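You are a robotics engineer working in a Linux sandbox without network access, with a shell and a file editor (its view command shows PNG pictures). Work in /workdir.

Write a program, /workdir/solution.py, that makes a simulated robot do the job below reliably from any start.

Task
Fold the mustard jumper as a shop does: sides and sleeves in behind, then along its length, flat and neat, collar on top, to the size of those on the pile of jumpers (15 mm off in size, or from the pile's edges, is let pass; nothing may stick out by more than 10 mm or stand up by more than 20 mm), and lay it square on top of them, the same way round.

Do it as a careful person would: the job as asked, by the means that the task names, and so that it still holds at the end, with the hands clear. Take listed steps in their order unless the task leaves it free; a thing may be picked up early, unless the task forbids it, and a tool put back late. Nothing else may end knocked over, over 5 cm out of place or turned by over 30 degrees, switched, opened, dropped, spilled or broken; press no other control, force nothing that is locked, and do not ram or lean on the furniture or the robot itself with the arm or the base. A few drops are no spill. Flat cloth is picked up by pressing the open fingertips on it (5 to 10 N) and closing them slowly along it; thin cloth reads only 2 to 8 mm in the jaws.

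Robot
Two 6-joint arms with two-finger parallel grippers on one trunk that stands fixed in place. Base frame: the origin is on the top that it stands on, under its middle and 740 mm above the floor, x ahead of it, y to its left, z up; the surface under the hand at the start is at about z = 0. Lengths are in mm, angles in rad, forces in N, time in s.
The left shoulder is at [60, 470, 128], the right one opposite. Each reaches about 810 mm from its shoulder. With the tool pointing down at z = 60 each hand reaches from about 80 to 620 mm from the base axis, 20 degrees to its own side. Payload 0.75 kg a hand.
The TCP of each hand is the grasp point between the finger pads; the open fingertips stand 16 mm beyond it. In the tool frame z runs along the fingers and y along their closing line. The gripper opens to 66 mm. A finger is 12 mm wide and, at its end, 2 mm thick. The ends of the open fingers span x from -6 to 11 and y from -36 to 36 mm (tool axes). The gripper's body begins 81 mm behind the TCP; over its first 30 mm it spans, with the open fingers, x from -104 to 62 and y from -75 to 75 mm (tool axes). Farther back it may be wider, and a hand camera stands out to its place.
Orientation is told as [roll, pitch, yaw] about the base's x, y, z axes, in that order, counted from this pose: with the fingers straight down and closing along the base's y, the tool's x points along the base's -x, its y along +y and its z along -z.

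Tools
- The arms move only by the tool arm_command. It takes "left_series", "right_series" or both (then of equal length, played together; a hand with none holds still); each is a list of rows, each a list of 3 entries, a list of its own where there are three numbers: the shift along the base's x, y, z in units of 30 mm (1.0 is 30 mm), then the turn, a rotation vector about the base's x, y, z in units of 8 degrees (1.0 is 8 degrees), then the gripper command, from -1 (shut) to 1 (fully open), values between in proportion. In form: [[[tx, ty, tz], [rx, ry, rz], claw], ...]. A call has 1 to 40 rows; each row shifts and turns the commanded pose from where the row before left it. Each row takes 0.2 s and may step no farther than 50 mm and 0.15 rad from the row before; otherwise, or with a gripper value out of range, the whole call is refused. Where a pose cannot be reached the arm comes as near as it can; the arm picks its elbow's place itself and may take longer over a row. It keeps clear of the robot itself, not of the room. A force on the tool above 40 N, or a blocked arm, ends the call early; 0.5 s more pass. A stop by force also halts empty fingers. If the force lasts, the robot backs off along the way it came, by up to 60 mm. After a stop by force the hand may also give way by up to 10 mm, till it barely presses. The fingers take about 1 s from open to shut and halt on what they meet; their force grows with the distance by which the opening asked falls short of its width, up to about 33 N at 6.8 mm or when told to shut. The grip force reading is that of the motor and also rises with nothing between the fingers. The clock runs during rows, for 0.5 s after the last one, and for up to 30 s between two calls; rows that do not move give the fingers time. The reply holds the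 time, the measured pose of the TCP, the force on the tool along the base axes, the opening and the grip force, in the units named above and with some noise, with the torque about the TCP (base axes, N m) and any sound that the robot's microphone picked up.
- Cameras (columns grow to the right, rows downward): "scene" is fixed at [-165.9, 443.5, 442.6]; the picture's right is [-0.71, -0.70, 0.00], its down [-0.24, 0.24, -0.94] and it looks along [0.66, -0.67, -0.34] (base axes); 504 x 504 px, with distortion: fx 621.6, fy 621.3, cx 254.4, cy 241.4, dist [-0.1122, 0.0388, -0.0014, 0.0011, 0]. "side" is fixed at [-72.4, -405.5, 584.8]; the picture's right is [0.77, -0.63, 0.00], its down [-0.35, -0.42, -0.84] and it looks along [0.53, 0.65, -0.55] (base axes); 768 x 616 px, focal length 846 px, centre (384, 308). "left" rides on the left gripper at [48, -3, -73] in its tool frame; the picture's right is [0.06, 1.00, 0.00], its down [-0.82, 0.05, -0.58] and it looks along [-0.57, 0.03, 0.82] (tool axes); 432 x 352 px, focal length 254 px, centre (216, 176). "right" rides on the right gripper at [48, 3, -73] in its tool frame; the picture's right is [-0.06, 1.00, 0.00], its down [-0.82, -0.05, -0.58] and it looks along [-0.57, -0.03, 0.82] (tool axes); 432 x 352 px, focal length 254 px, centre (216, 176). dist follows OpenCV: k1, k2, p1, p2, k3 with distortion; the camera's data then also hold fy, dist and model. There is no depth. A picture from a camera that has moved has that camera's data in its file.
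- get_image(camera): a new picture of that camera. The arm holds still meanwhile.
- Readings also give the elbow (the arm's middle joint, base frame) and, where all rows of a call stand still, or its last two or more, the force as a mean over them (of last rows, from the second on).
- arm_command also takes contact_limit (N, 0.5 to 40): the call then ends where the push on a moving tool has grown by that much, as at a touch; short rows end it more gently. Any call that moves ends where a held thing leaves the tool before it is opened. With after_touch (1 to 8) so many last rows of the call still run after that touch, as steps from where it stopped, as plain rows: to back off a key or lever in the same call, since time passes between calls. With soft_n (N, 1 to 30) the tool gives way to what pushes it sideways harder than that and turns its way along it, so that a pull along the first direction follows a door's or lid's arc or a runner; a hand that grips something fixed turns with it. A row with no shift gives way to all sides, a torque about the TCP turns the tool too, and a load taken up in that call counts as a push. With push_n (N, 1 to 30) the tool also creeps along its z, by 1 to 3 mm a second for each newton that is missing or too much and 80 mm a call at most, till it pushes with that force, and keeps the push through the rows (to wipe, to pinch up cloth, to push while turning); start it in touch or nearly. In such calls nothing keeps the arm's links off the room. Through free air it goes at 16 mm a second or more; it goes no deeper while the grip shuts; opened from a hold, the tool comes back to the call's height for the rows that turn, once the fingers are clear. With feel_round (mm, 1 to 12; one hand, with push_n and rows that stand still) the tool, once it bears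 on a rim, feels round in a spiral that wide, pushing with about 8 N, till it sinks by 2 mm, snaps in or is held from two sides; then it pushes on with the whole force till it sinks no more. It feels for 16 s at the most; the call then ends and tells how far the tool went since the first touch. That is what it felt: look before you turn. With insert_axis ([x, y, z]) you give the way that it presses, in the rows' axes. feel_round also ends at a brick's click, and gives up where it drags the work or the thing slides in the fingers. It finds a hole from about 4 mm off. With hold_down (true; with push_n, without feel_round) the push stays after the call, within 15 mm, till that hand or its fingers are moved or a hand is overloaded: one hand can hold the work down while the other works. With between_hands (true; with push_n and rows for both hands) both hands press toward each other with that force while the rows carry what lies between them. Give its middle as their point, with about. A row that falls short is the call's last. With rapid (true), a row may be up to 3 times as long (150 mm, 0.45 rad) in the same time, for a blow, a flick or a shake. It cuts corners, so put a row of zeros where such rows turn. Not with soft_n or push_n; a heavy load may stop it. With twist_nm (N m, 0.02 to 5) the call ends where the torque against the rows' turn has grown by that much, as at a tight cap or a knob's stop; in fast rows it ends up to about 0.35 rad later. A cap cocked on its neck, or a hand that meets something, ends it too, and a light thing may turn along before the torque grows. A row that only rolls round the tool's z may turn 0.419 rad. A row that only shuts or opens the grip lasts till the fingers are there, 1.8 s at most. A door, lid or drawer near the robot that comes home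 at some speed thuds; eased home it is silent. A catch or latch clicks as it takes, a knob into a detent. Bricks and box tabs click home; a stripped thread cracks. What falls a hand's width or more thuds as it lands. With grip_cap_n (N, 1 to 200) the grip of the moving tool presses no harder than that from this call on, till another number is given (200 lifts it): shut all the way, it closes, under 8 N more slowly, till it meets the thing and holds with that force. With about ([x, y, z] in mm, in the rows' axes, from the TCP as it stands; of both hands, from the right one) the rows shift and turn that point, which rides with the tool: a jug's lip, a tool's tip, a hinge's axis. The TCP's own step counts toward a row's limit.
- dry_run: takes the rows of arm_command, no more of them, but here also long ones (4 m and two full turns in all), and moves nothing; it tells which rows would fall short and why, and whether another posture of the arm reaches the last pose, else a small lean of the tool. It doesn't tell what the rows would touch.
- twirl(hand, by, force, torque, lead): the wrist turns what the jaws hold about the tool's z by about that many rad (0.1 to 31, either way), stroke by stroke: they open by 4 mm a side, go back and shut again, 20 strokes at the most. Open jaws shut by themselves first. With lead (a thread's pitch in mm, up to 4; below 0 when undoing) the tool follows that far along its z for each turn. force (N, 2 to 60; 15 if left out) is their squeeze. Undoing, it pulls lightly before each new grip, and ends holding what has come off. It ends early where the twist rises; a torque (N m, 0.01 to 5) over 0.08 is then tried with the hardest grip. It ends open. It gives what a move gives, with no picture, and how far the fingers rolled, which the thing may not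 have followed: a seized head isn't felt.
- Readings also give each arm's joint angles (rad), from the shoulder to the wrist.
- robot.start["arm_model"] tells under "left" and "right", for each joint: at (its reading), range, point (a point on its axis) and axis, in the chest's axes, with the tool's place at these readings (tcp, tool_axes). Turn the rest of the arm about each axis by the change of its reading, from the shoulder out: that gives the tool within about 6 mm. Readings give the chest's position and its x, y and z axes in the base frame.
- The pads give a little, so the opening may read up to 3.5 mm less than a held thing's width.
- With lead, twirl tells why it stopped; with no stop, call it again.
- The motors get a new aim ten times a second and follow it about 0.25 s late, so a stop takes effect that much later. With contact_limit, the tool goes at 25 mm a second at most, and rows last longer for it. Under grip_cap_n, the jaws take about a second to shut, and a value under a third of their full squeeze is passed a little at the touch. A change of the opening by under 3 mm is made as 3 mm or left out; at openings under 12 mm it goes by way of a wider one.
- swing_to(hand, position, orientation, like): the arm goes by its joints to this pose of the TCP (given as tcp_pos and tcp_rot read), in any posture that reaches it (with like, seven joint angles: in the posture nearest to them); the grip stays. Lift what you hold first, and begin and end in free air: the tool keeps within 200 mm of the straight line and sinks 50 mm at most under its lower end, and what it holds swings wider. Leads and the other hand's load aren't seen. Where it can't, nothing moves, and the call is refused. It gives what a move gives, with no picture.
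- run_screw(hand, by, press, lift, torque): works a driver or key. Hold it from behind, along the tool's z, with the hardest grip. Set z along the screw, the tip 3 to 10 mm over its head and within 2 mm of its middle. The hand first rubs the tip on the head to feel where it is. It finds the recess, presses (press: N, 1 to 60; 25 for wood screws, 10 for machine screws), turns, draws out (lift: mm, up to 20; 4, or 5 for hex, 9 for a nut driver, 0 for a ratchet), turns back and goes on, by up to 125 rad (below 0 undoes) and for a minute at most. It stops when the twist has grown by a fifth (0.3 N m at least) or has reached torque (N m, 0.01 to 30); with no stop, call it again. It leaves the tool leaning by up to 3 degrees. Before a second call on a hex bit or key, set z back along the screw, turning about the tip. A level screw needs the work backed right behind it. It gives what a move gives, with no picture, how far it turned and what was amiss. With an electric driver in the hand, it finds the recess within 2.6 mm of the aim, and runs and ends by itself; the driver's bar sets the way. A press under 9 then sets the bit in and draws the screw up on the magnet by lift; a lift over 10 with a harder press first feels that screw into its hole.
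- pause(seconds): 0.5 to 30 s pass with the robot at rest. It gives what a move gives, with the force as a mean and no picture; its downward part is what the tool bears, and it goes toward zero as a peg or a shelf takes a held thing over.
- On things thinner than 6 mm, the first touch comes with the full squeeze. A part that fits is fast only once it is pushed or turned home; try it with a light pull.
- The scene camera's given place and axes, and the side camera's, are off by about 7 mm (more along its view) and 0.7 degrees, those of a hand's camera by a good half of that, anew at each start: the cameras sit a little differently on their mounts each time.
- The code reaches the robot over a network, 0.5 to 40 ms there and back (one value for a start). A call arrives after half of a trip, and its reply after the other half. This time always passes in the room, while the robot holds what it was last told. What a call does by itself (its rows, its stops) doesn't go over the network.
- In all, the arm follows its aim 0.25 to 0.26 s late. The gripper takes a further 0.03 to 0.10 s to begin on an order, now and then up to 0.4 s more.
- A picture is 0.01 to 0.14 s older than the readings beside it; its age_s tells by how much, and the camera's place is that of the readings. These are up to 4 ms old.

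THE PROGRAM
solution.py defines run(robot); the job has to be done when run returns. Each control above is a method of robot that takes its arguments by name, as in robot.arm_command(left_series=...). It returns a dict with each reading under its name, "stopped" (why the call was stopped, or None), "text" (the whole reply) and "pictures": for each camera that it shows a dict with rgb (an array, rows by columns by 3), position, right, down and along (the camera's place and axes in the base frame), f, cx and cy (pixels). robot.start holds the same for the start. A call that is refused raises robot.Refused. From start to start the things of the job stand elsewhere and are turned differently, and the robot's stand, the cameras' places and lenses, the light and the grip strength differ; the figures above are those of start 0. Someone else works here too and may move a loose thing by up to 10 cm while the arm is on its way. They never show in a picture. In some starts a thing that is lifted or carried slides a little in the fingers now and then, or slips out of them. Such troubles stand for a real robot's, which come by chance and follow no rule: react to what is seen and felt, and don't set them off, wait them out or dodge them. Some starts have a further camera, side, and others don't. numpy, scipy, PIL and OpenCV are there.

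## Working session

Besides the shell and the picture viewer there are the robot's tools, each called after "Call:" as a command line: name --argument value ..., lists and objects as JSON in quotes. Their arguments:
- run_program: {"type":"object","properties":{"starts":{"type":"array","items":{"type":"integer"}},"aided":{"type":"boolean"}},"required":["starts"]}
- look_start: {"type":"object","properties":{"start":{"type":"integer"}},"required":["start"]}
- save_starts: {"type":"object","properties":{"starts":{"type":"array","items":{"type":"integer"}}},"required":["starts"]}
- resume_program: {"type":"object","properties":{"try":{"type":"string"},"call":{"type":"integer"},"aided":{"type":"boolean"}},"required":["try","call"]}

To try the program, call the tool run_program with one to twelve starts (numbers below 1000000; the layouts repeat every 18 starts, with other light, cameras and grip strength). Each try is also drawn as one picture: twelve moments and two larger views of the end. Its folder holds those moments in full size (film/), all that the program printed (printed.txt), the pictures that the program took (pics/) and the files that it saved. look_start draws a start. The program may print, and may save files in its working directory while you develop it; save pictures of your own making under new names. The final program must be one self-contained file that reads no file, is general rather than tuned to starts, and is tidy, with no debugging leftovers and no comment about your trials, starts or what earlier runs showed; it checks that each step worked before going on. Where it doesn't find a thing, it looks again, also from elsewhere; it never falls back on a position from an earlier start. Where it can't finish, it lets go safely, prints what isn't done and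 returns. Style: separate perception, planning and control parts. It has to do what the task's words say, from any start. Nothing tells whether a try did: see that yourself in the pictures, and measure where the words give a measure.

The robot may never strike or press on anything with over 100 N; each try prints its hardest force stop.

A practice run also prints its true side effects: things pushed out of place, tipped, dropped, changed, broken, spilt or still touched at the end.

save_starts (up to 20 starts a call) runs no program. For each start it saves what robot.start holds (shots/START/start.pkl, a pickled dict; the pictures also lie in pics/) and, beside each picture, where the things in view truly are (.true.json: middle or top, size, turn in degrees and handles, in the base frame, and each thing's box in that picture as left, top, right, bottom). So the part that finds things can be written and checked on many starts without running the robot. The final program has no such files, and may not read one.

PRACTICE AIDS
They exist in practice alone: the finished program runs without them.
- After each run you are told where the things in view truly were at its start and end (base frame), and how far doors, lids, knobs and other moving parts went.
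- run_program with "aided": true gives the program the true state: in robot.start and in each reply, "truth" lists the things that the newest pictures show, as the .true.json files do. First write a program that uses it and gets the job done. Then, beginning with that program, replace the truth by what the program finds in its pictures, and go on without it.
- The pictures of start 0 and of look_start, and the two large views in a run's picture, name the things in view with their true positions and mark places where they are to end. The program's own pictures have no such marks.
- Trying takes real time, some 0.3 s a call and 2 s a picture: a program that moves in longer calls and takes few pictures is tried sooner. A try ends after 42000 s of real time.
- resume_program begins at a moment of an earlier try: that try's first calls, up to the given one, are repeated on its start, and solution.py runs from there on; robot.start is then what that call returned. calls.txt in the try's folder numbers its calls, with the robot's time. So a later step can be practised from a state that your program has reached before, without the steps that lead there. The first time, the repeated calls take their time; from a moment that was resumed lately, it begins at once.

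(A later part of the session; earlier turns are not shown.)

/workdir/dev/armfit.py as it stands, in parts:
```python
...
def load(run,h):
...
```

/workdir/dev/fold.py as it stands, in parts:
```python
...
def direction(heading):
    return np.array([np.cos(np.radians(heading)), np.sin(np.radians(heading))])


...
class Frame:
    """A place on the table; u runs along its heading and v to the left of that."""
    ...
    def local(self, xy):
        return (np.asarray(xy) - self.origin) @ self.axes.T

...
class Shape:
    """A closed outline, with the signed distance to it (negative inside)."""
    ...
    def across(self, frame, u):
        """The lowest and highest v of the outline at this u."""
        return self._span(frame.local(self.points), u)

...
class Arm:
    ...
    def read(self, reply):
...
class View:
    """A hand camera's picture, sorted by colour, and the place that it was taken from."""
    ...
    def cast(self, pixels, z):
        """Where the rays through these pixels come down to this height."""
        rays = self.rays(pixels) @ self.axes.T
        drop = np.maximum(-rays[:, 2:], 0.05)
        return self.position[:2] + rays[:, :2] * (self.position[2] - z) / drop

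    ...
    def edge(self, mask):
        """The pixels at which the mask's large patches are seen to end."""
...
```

View /tmp/s.png

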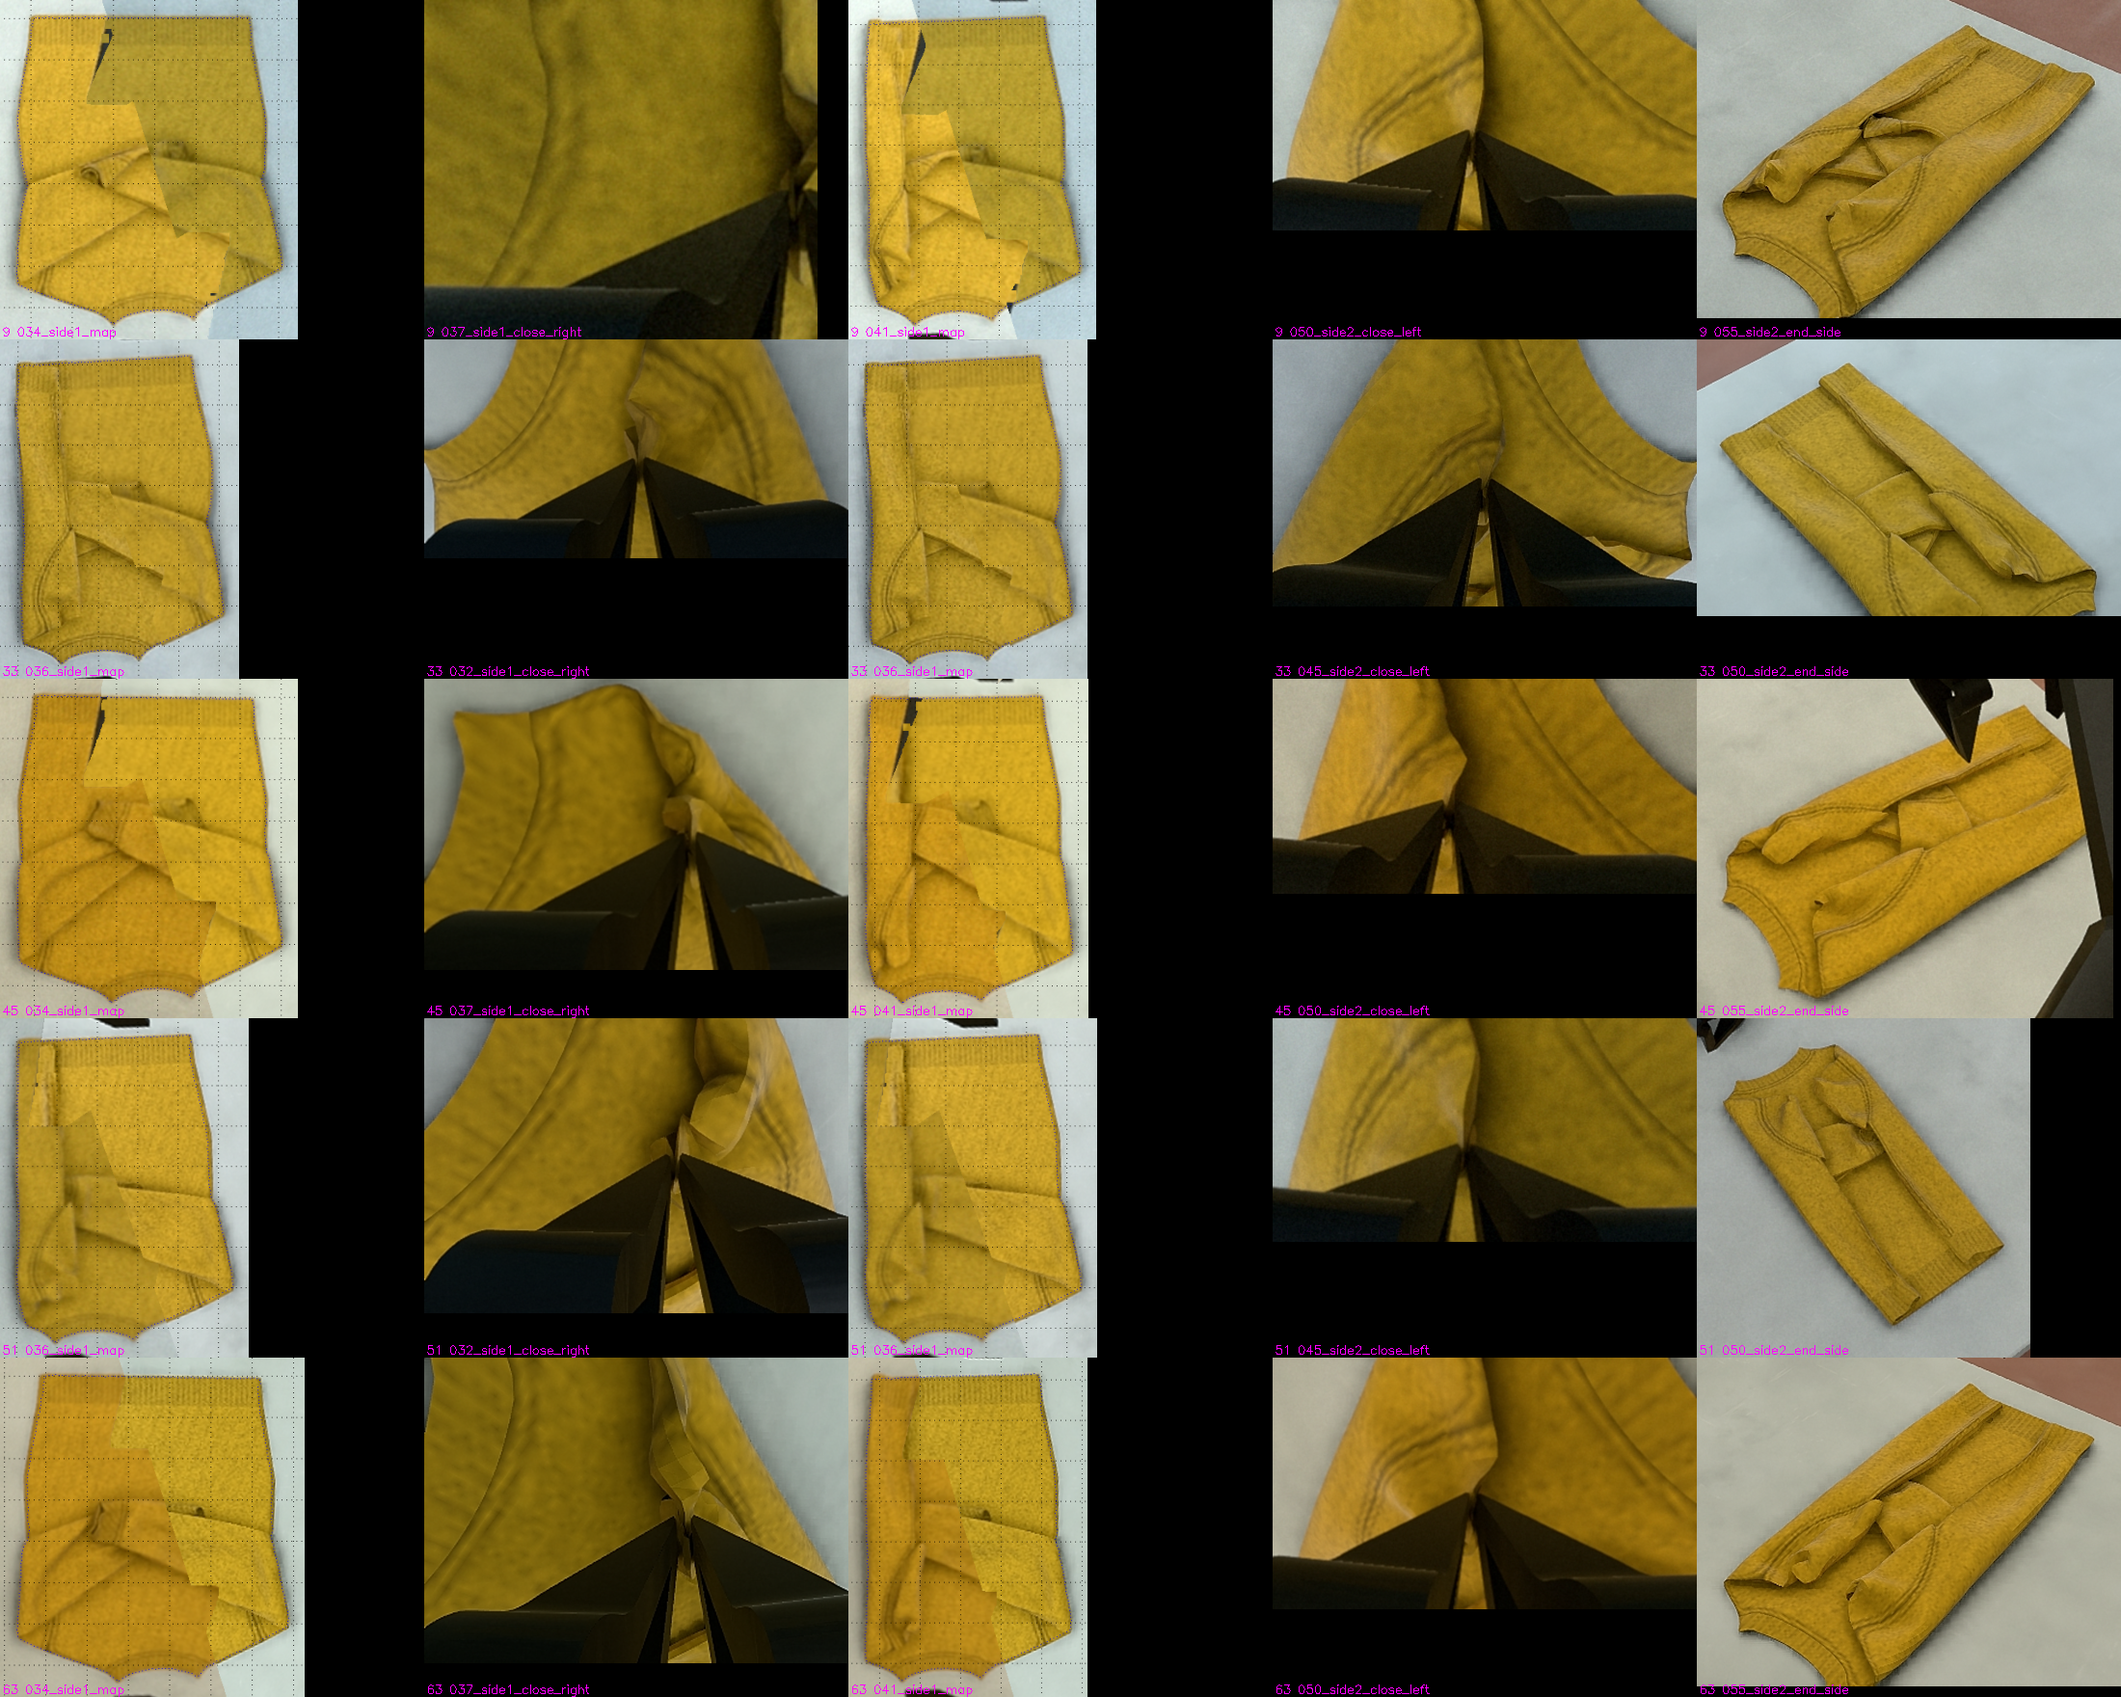

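```bash
cd /workdir/dev; cat > corners.py <<'E'
import sys,glob,pickle,re,numpy as np,fold as F
for run in sorted(glob.glob(f'/workdir/runs/{sys.argv[1]}_start*'),key=lambda x:int(x.split('start')[-1])):
    L=open(run+'/log.txt').read(); o=[]
    for st in('sleeveL','sleeveR'):
        part=L.split('== '+st)[1].split('== ')[0]; a=re.findall(r'align \((.*?)\)',part)[-1]; fr=F.Frame(*map(float,a.split(',')))
        sh=F.Shape(pickle.load(open(sorted(glob.glob(run+f'/*_{st}_map.pkl'))[-1],'rb'))['shape'])
        for side in ((1,) if st=='sleeveL' else (1,-1)):
            p=fr.local(sh.points)*[1,side]; c=p[np.argmax(p@F.direction(135))]
            o.append(f"{st[-1]}{'lr'[side<0]} c{c.round().astype(int).tolist()} v"+str([int((side*sh.across(fr,u)).max()) for u in(60,110,160,200)]))
        o.append(f'({fr.x:.0f},{fr.y:.0f},{fr.heading:.0f})')
    print(run.split('start')[-1],*o)
E
python3 corners.py 024; sed -n '/== sleeveL/,/== side1/p' ../runs/024_start33/log.txt | cut -c1-200;  sed -n '/== sleeveL/,/== side1/p' ../runs/024_start9/log.txt | cut -c1-200
```

```text
6 Ll c[54, 165] v[170, 163, 156, 151] (178,-43,1) Rl c[51, 158] v[157, 153, 147, 144] Rr c[68, 181] v[173, 177, 149, 152] (179,-32,-0)
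9 Ll c[51, 159] v[163, 157, 144, 151] (131,1,1) Rl c[50, 153] v[153, 149, 137, 146] Rr c[53, 163] v[166, 160, 148, 153] (131,3,0)
15 Ll c[48, 154] v[160, 158, 153, 151] (136,-53,1) Rl c[50, 154] v[158, 156, 152, 150] Rr c[59, 168] v[169, 155, 152, 146] (136,-55,2)
24 Ll c[56, 162] v[164, 161, 154, 152] (178,-42,1) Rl c[52, 158] v[159, 158, 154, 151] Rr c[64, 173] v[172, 164, 150, 145] (178,-43,1)
27 Ll c[68, 187] v[176, 182, 158, 147] (130,4,0) Rl c[56, 167] v[166, 162, 154, 143] Rr c[59, 170] v[173, 168, 156, 151] (132,10,-0)
33 Ll c[56, 165] v[167, 161, 152, 146] (137,-46,1) Rl c[52, 165] v[166, 162, 154, 150] Rr c[56, 167] v[168, 162, 142, 148] (137,-54,2)
42 Ll c[53, 164] v[168, 162, 152, 151] (180,-44,1) Rl c[50, 157] v[159, 154, 147, 148] Rr c[66, 180] v[177, 176, 160, 150] (180,-41,1)
45 Ll c[60, 173] v[173, 158, 154, 146] (131,3,0) Rl c[51, 153] v[155, 154, 151, 145] Rr c[56, 162] v[162, 160, 155, 151] (132,3,0)
51 Ll c[59, 172] v[173, 168, 155, 154] (139,-54,2) Rl c[55, 165] v[167, 160, 152, 151] Rr c[68, 181] v[175, 168, 156, 147] (139,-54,2)
60 Ll c[53, 166] v[168, 166, 161, 151] (180,-41,0) Rl c[50, 161] v[160, 160, 157, 148] Rr c[62, 173] v[173, 170, 156, 148] (180,-36,-0)
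63 Ll c[64, 180] v[177, 178, 155, 145] (132,6,0) Rl c[54, 168] v[171, 165, 161, 153] Rr c[54, 155] v[156, 153, 143, 145] (133,-3,0)
69 Ll c[52, 164] v[170, 164, 152, 154] (139,-52,1) Rl c[47, 157] v[162, 156, 149, 148] Rr c[63, 176] v[176, 173, 156, 148] (140,-48,0)
== sleeveL call 27 t 32 real 63
  align (136,-53,1.2) miss 0.9  T:M neck[137, -60, 2] c[320, -56, 2] top10 b(373,548,-30) r(372,552,-29)
  press |l [392, 314, 0] e[5, -3, 12] F9 g30.0
  hold |l [392, 312, 0] e[6, -4, 11] F8 g1.9
  hold |l [333, -107, 21] e[4, -1, 0] F1 g1.6
  level |l [333, -105, 13] e[5, 1, -1] F-0 g1.6
   TEXT left hand out of reach, approached as far as the arm can: row 1 (row 1: the arm is stretched; short by 25.0 mm and 0.017 rad)
  SETBACK a hand fell short of its aim
  align (137,-46,1.4) miss 3.4  T:M neck[142, -52, 2] c[317, -96, 3] top18 b(373,548,-30) r(372,552,-29)
== sleeveR call 57 t 68 real 257
  press |r [408, -405, 4] e[5, 1, 10] F11 g30.1
  hold |r [408, -403, 4] e[6, 3, 9] F12 g2.5
  hold |r [326, 13, 16] e[1, -4, -5] F0 g2.4
  level |r [327, 15, 14] e[3, -2, -5] F0 g2.4
  align (137,-54,1.6) miss 3.6  T:M neck[146, -66, 2] c[314, -55, 5] top20
== side1 call 78 t 102 real 567
== sleeveL call 27 t 33 real 67
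  align (130,-2,0.3) miss 2.4  T:M neck[134, 0, 2] c[317, 0, 2] top10 b(299,556,7) r(295,545,8) g(302,543,5)
  press |l [387, 364, 3] e[1, -1, 11] F12 g30.2
  hold |l [388, 360, 3] e[1, -4, 11] F19 g2.6
  hold |l [320, -54, 20] e[-2, 5, -1] F-0 g2.3
  level |l [320, -58, 15] e[-1, 1, 3] F1 g2.3
  align (131,1,0.6) miss 3.1  T:M neck[139, 7, 2] c[313, -43, 4] top19 b(299,556,7) r(295,545,8) g(302,543,5)
== sleeveR call 51 t 64 real 275
  press |r [382, -373, 5] e[1, 0, 11] F8 g30.2
  hold |r [383, -371, 5] e[2, 2, 11] F16 g2.1
  hold |r [305, 66, 24] e[-2, -2, 3] F2 g2.1
  level |r [305, 69, 14] e[-1, 0, 6] F2 g2.1
  align (131,3,0.3) miss 4.4  T:M neck[142, -4, 2] c[309, -3, 6] top28 b(299,556,7)
== side1 call 71 t 92 real 541
```

```bash
cd /workdir/dev; A=1.1 python3 sheet.py 024 'sleeveR_map@-1' 6 2200
```

```text
(no output)
```

View /tmp/s.png

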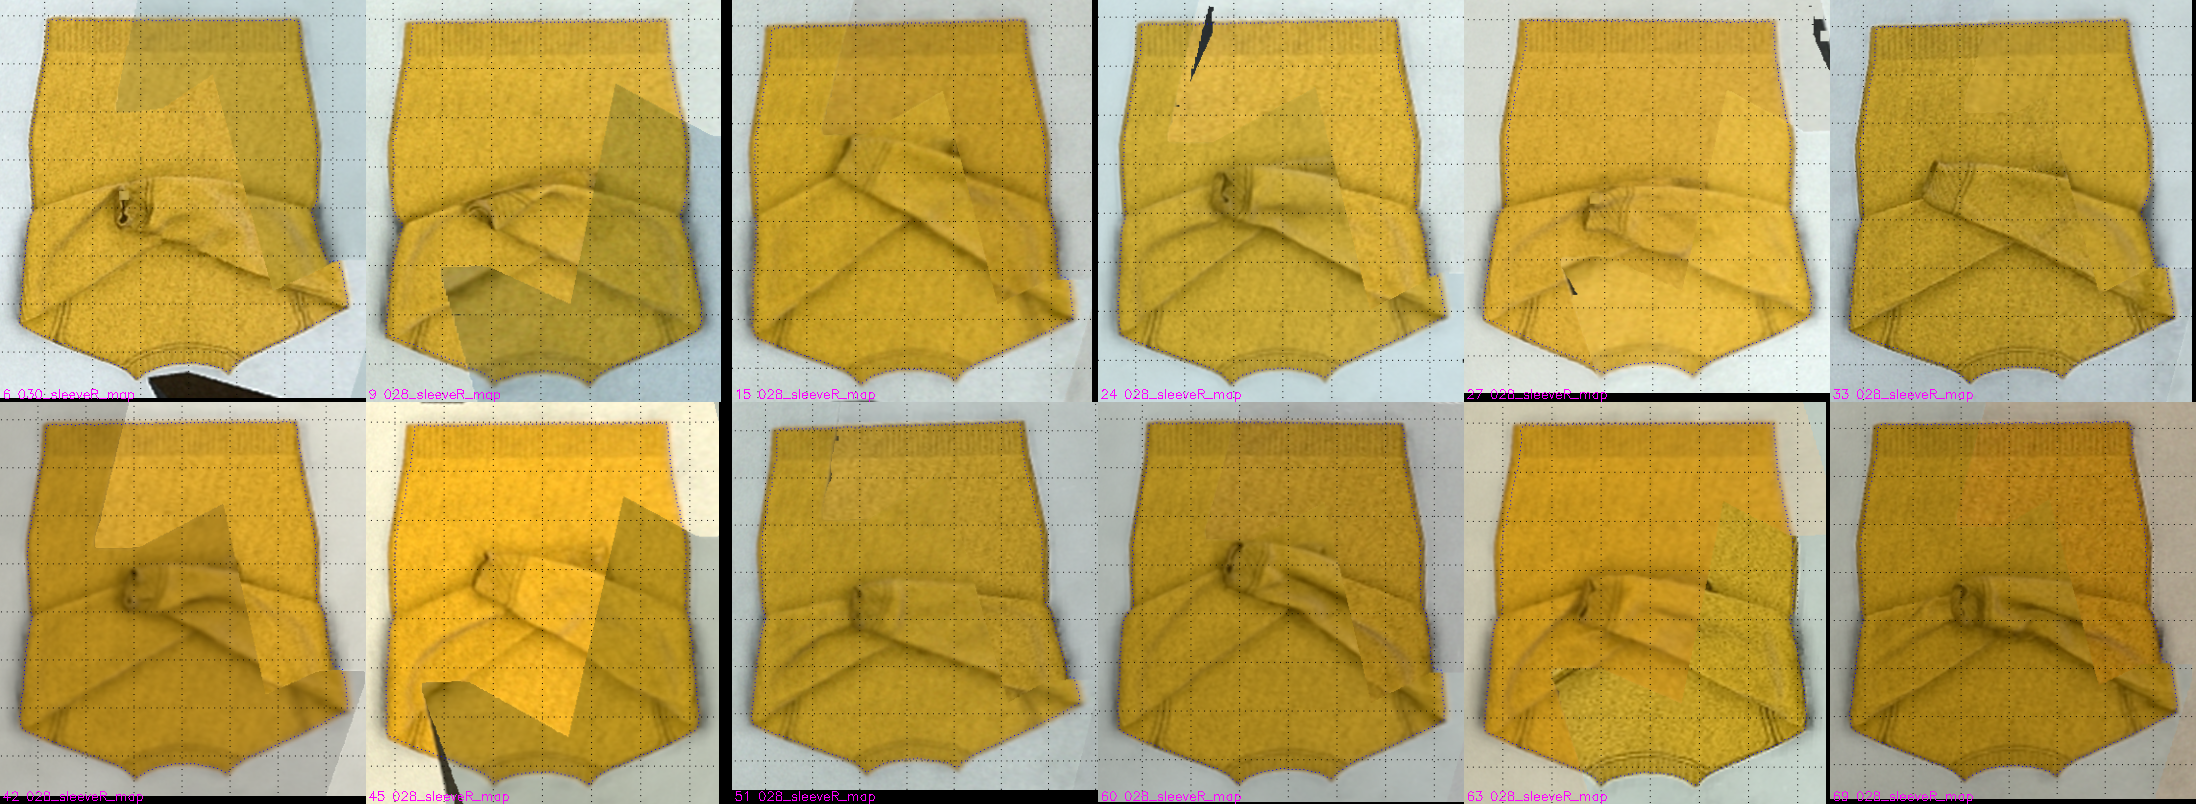

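```bash
cd /workdir/dev; sed -n '/== side1/,/== side2/p' ../runs/024_start69/log.txt | cut -c1-170;  sed -n '/== side2/,/END/p' ../runs/024_start27/log.txt | cut -c1-170 | head -24; sed -n '/== side2/,/END/p' ../runs/024_start24/log.txt | cut -c1-170 | head -24; ls ../runs/024_start69 | grep side1; A=.9 python3 sheet.py 024_start69 'side1_map,side1_left' 5 2000; cp /tmp/s.png /tmp/a.png;  A=.9 python3 sheet.py 024_start27,024_start24 'side2_map' 6 2000; python3 -c "
import cv2,numpy as np
a=cv2.imread('/tmp/a.png');b=cv2.imread('/tmp/s.png');w=min(a.shape[1],b.shape[1]);cv2.imwrite('/tmp/s.png',np.vstack([a[:,:w],b[:,:w]]))"
```

```text
== side1 call 81 t 97 real 555
  press |r [199, 109, 4] e[0, 3, 11] F10 g29.9 |l [467, 79, 19] e[1, -1, 20] F2 g30.0
  hold |r [201, 109, 4] e[2, 3, 11] F9 g2.9 |l [467, 78, 18] e[1, -2, 19] F1 g0.0
  SETBACK the fingers missed the cloth
  align (139,-43,0.0) miss 1.7  T:M neck[140, -48, 2] c[307, -50, 6] top30
  press |r [210, 105, 4] e[1, 2, 12] F13 g30.0 |l [468, 81, 0] e[2, -2, 22] F12 g30.2
  hold |r [211, 106, 4] e[2, 3, 11] F10 g4.4 |l [467, 77, 0] e[1, -6, 23] F11 g3.6
  hold |r [210, 16, 29] e[1, 0, -11] F-1 g3.6 |l [466, 25, 46] e[0, 0, 13] F2 g3.6
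  level |r [209, 15, 30] e[0, -1, -12] F-2 g3.6 |l [467, 26, 27] e[1, 0, 17] F1 g3.6
  align (141,-39,2.0) miss 1.9  T:M neck[140, -50, 2] c[308, -58, 9] top45
  frame (141,-39,2.0) 
  across [-170, 77] [-171, 79] [-164, 71] [-152, 75] [-143, 73] [-136, 71] along [-9, 366] [4, 364] [-7, 363]
== side2 call 125 t 152 real 1058
== side2 call 98 t 126 real 823
  press |r [416, -43, 9] e[2, 1, 11] F7 g65.8 |l [226, -46, 7] e[1, -2, 14] F8 g65.5
   slid |r [417, -69, 9] e[-3, 11, 11] F11 g65.8 |l [231, -79, 6] e[2, 2, 14] F9 g65.5
  align (137,-36,0.4) miss 3.5  T:M neck[143, -33, 2] c[309, -19, 7] top28
  frame (137,-36,0.4) 
  across [-82, 169] [-80, 178] [-78, 171] [-82, 155] [-86, 148] [-87, 133] along [-1, 360] [6, 361] [-8, 363]
  press |r [201, 140, 7] e[1, 1, 9] F6 g22.1 |l [466, 97, -2] e[2, -2, 9] F7 g22.1
  hold |r [203, 140, 7] e[2, 2, 8] F6 g2.5 |l [465, 96, -1] e[2, -3, 10] F13 g0.0
  SETBACK the fingers missed the cloth
  align (142,-40,6.2) miss 1.7  T:M neck[149, -30, 2] c[315, -7, 7] top27
  frame (142,-40,6.2) 
  across [-77, 143] [-78, 177] [-80, 164] [-83, 153] [-86, 146] [-85, 130] along [4, 366] [8, 366] [2, 366]
  press |r [215, 141, 7] e[3, 2, 9] F9 g21.3 |l [455, 126, -1] e[2, -1, 13] F14 g21.3
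  hold |r [217, 142, 7] e[4, 2, 8] F4 g0.0 |l [454, 123, -1] e[1, -4, 14] F16 g1.7
  SETBACK the fingers missed the cloth
  align (145,-44,5.7) miss 1.8  T:M neck[152, -29, 2] c[316, -6, 7] top27
  frame (145,-44,5.7) 
  across [-79, 149] [-83, 183] [-74, 171] [-75, 157] [-76, 148] [-72, 132] along [5, 366] [7, 366] [3, 366]
  press |r [202, 144, 7] e[1, 3, 20] F12 g22.4 |l [461, 112, -1] e[3, -2, 9] F7 g21.3
  hold |r [206, 144, 6] e[5, 3, 20] F13 g0.0 |l [461, 111, -1] e[3, -2, 9] F8 g3.9
  SETBACK the fingers missed the cloth
  align (145,-45,4.4) miss 2.9  T:M neck[152, -28, 2] c[317, -6, 7] top27
  frame (145,-45,4.4) 
  across [-79, 156] [-80, 189] [-69, 177] [-69, 163] [-68, 149] [-64, 127] along [8, 369] [6, 366] [4, 365]
== side2 call 117 t 136 real 953
  press |l [425, 4, 7] e[0, -2, -1] F16 g66.0 |r [238, 11, 5] e[2, 1, 10] F7 g66.0
   slid |l [411, 42, 9] e[-8, -15, 0] F15 g66.0 |r [233, 56, 4] e[4, -2, 10] F7 g66.0
  align (139,27,-2.5) miss 2.3  T:M neck[149, 19, 2] c[312, -8, 7] top30 b(336,478,21) r(333,465,22) g(340,462,20)
  frame (139,27,-2.5) 
  across [-166, 78] [-164, 79] [-161, 71] [-158, 76] [-147, 72] [-133, 4] along [-11, 346] [2, 343] [-4, 336]
  press |l [189, -142, 0] e[3, -5, 2] F18 g21.8 |r [462, -118, 0] e[1, 1, 11] F8 g22.2
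  hold |l [194, -141, 0] e[8, -4, 1] F13 g0.0 |r [462, -116, 0] e[2, 3, 11] F10 g2.0
  SETBACK the fingers missed the cloth
  align (121,7,3.0) miss 3.6  T:M neck[146, 8, 2] c[313, -10, 7] top28 b(336,478,21) r(333,465,22) g(340,462,20)
  frame (121,7,3.0) 
  across [-124, 87] [-150, 87] [-155, 87] [-154, 74] [-150, 68] [-133, 69] along [7, 368] [18, 367] [10, 366]
  press |l [399, 47, 8] e[0, -2, 0] F17 g66.0 |r [210, 40, 4] e[1, 1, 10] F8 g65.8
   slid |l [404, 52, 8] e[-15, -11, 0] F12 g66.0 |r [225, 64, 4] e[-5, 2, 11] F7 g65.3
  align (124,33,-2.9) miss 2.2  T:M neck[158, 43, 8] c[317, 6, 7] top31 b(336,478,21) r(333,465,22) g(340,462,20)
  frame (124,33,-2.9) 
  across [-128, 86] [-144, 91] [-148, 86] [-149, 83] [-146, 79] [-135, 89] along [21, 367] [22, 367] [18, 363]
  press |l [191, -113, 0] e[6, -5, 2] F18 g22.7 |r [447, -111, 0] e[2, 3, 11] F14 g22.0
  hold |l [194, -112, 0] e[9, -3, 1] F13 g0.0 |r [448, -107, 0] e[3, 6, 10] F14 g4.8
  SETBACK the fingers missed the cloth
  SETBACK a hand fell short of its aim
  align (128,42,-2.3) miss 4.6  T:M neck[156, 40, 3] c[319, 6, 7] top30 b(336,478,21) r(333,465,22) g(340,462,20)
  frame (128,42,-2.3) 
  across [-123, 75] [-148, 76] [-157, 74] [-156, 70] [-148, 65] [-139, 76] along [7, 367] [20, 367] [13, 364]
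030_side1_right.pkl
031_side1_left.pkl
032_side1_left.pkl
033_side1_right.pkl
034_side1_map.pkl
035_side1_right.pkl
036_side1_left.pkl
037_side1_close_right.pkl
038_side1_close_left.pkl
039_side1_left.pkl
040_side1_right.pkl
041_side1_map.pkl
042_side1_end_side.pkl
ck_side1.pk
```

View /tmp/s.png

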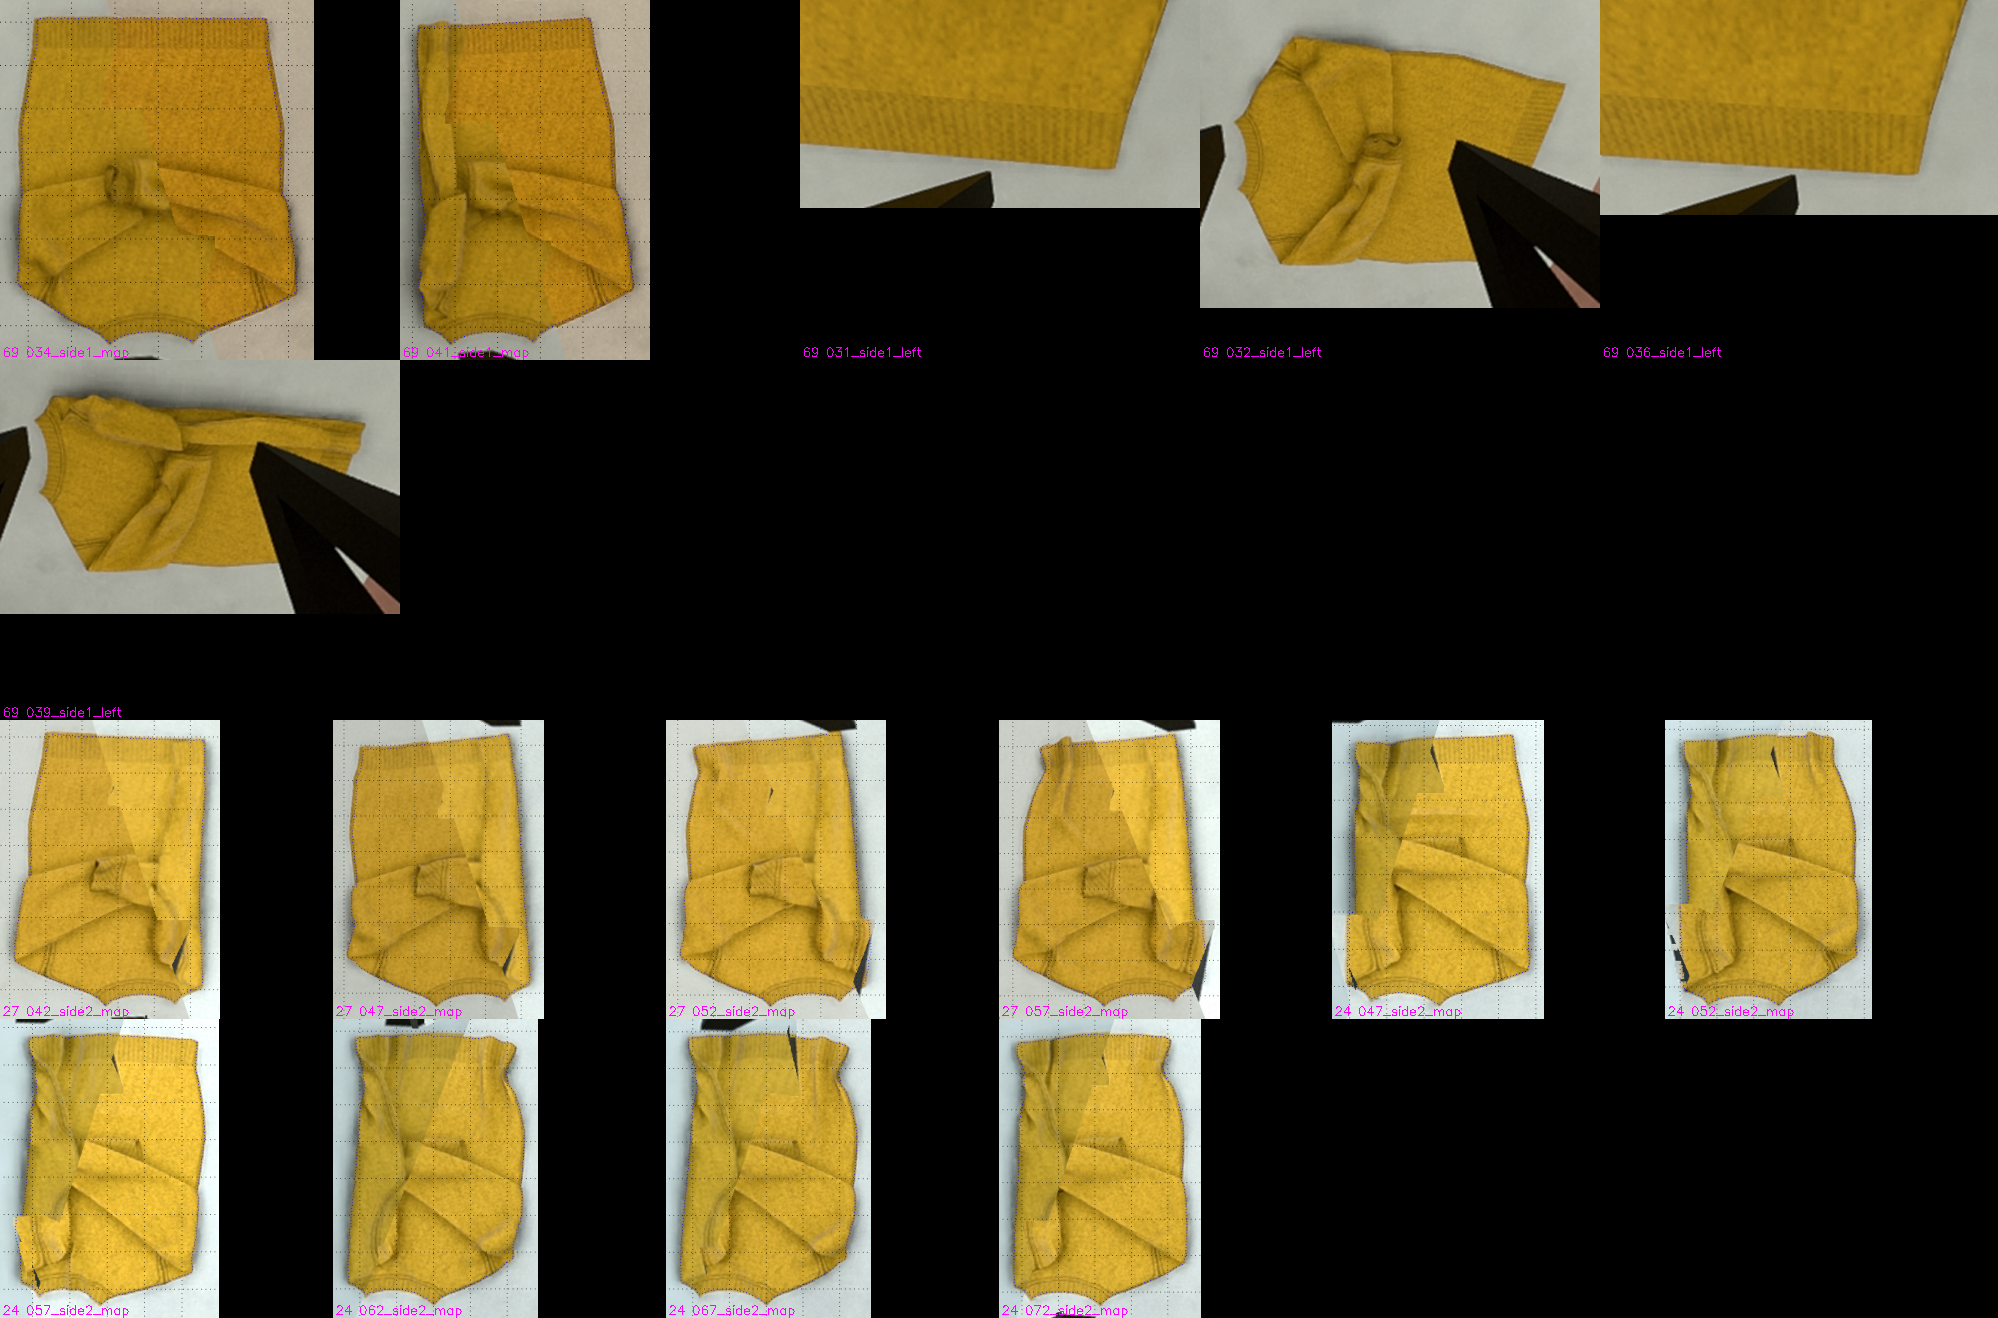

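```bash
cd /workdir/dev; cat > bite.py <<'E'
import sys,glob,pickle,re,numpy as np,fold as F,cv2
def view(f):
    d=pickle.load(open(f,'rb')); return F.View(d['raw'],pickle.loads(d['arm']))
ims=[]
for run in sorted(glob.glob(f'/workdir/runs/{sys.argv[1]}_start*'),key=lambda x:int(x.split('start')[-1])):
    L=open(run+'/log.txt').read(); o=[]
    for st in('side1','side2'):
        part=L.split('== '+st)[1].split('== ')[0]; fs=sorted(glob.glob(run+f'/*_{st}_close*.pkl'))
        if not fs: continue
        n=int(fs[0].split('/')[-1][:3]); holds=re.findall(r'  hold (.*)',part); h=holds[-2]
        maps=[f for f in sorted(glob.glob(run+'/*_map.pkl')) if int(f.split('/')[-1][:3])<n]; sh=F.Shape(pickle.load(open(maps[-1],'rb'))['shape'])
        lv=re.findall(r'  level (.*)',part)[-1]
        for k,((hd,p),(_,q)) in enumerate(zip(re.findall(r'\|(\w) \[(.*?)\]',h),re.findall(r'\|(\w) \[(.*?)\]',lv))):
            p=np.array(eval(p),float); q=np.array(eval(q),float); v=view(glob.glob(run+f'/{n-2+k:03d}_*')[0])
            e=v.cast(v.edge(v.mustard),7 if k==0 else 2); near=e[np.abs(e[:,0]-p[0])<6]; s=np.sign(p[1]-q[1])
            near=near[np.abs(near[:,1]-p[1])<40]; ey=(s*near[:,1]).max() if len(near) else np.nan
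            sy=sh.points[np.abs(sh.points[:,0]-p[0])<4][:,1]; sy=(s*sy).max()
            o.append(f"{st[-1]}{hd} inset {ey-s*p[1]:.0f} bias {sy-ey:.0f} span {abs(p[1]-q[1]):.0f} |")
    print(run.split('start')[-1],*o)
E
python3 bite.py 024
```

```text
6 1r inset 3 bias 2 span 121 | 1l inset 15 bias -1 span 49 | 2l inset 5 bias 1 span 142 | 2r inset 14 bias 1 span 104 |
9 1r inset 8 bias -1 span 90 | 1l inset 15 bias -0 span 58 | 2l inset 9 bias -3 span 155 | 2r inset 15 bias -4 span 75 |
15 1r inset 8 bias -0 span 101 | 1l inset 16 bias -6 span 57 | 2l inset 5 bias -2 span 139 | 2r inset 16 bias -4 span 75 |
24 1r inset -2 bias 2 span 135 | 1l inset 9 bias 0 span 71 |
27 1l inset 6 bias -4 span 147 | 1r inset 14 bias -3 span 64 |
33 1r inset 3 bias -0 span 126 | 1l inset 13 bias -5 span 62 | 2l inset 8 bias -3 span 124 | 2r inset 8 bias -1 span 76 |
42 1r inset 4 bias 1 span 136 | 1l inset 13 bias -1 span 71 | 2l inset 2 bias -1 span 143 | 2r inset 8 bias -1 span 75 |
45 1r inset 4 bias -2 span 92 | 1l inset 12 bias -4 span 68 | 2l inset 9 bias -4 span 137 | 2r inset 15 bias -3 span 71 |
51 1r inset 2 bias -1 span 125 | 1l inset 13 bias -4 span 64 | 2l inset 6 bias -2 span 151 | 2r inset 17 bias -7 span 60 |
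60 1r inset 8 bias -0 span 134 | 1l inset 14 bias -0 span 60 | 2l inset 6 bias 1 span 115 | 2r inset 16 bias -1 span 68 |
63 1r inset 8 bias -2 span 106 | 1l inset 19 bias -6 span 61 | 2l inset 10 bias -4 span 133 | 2r inset 19 bias -5 span 51 |
69 1r inset 7 bias -1 span 91 | 1l inset 20 bias -5 span 51 | 2l inset 9 bias -2 span 115 | 2r inset 17 bias -5 span 38 |
```

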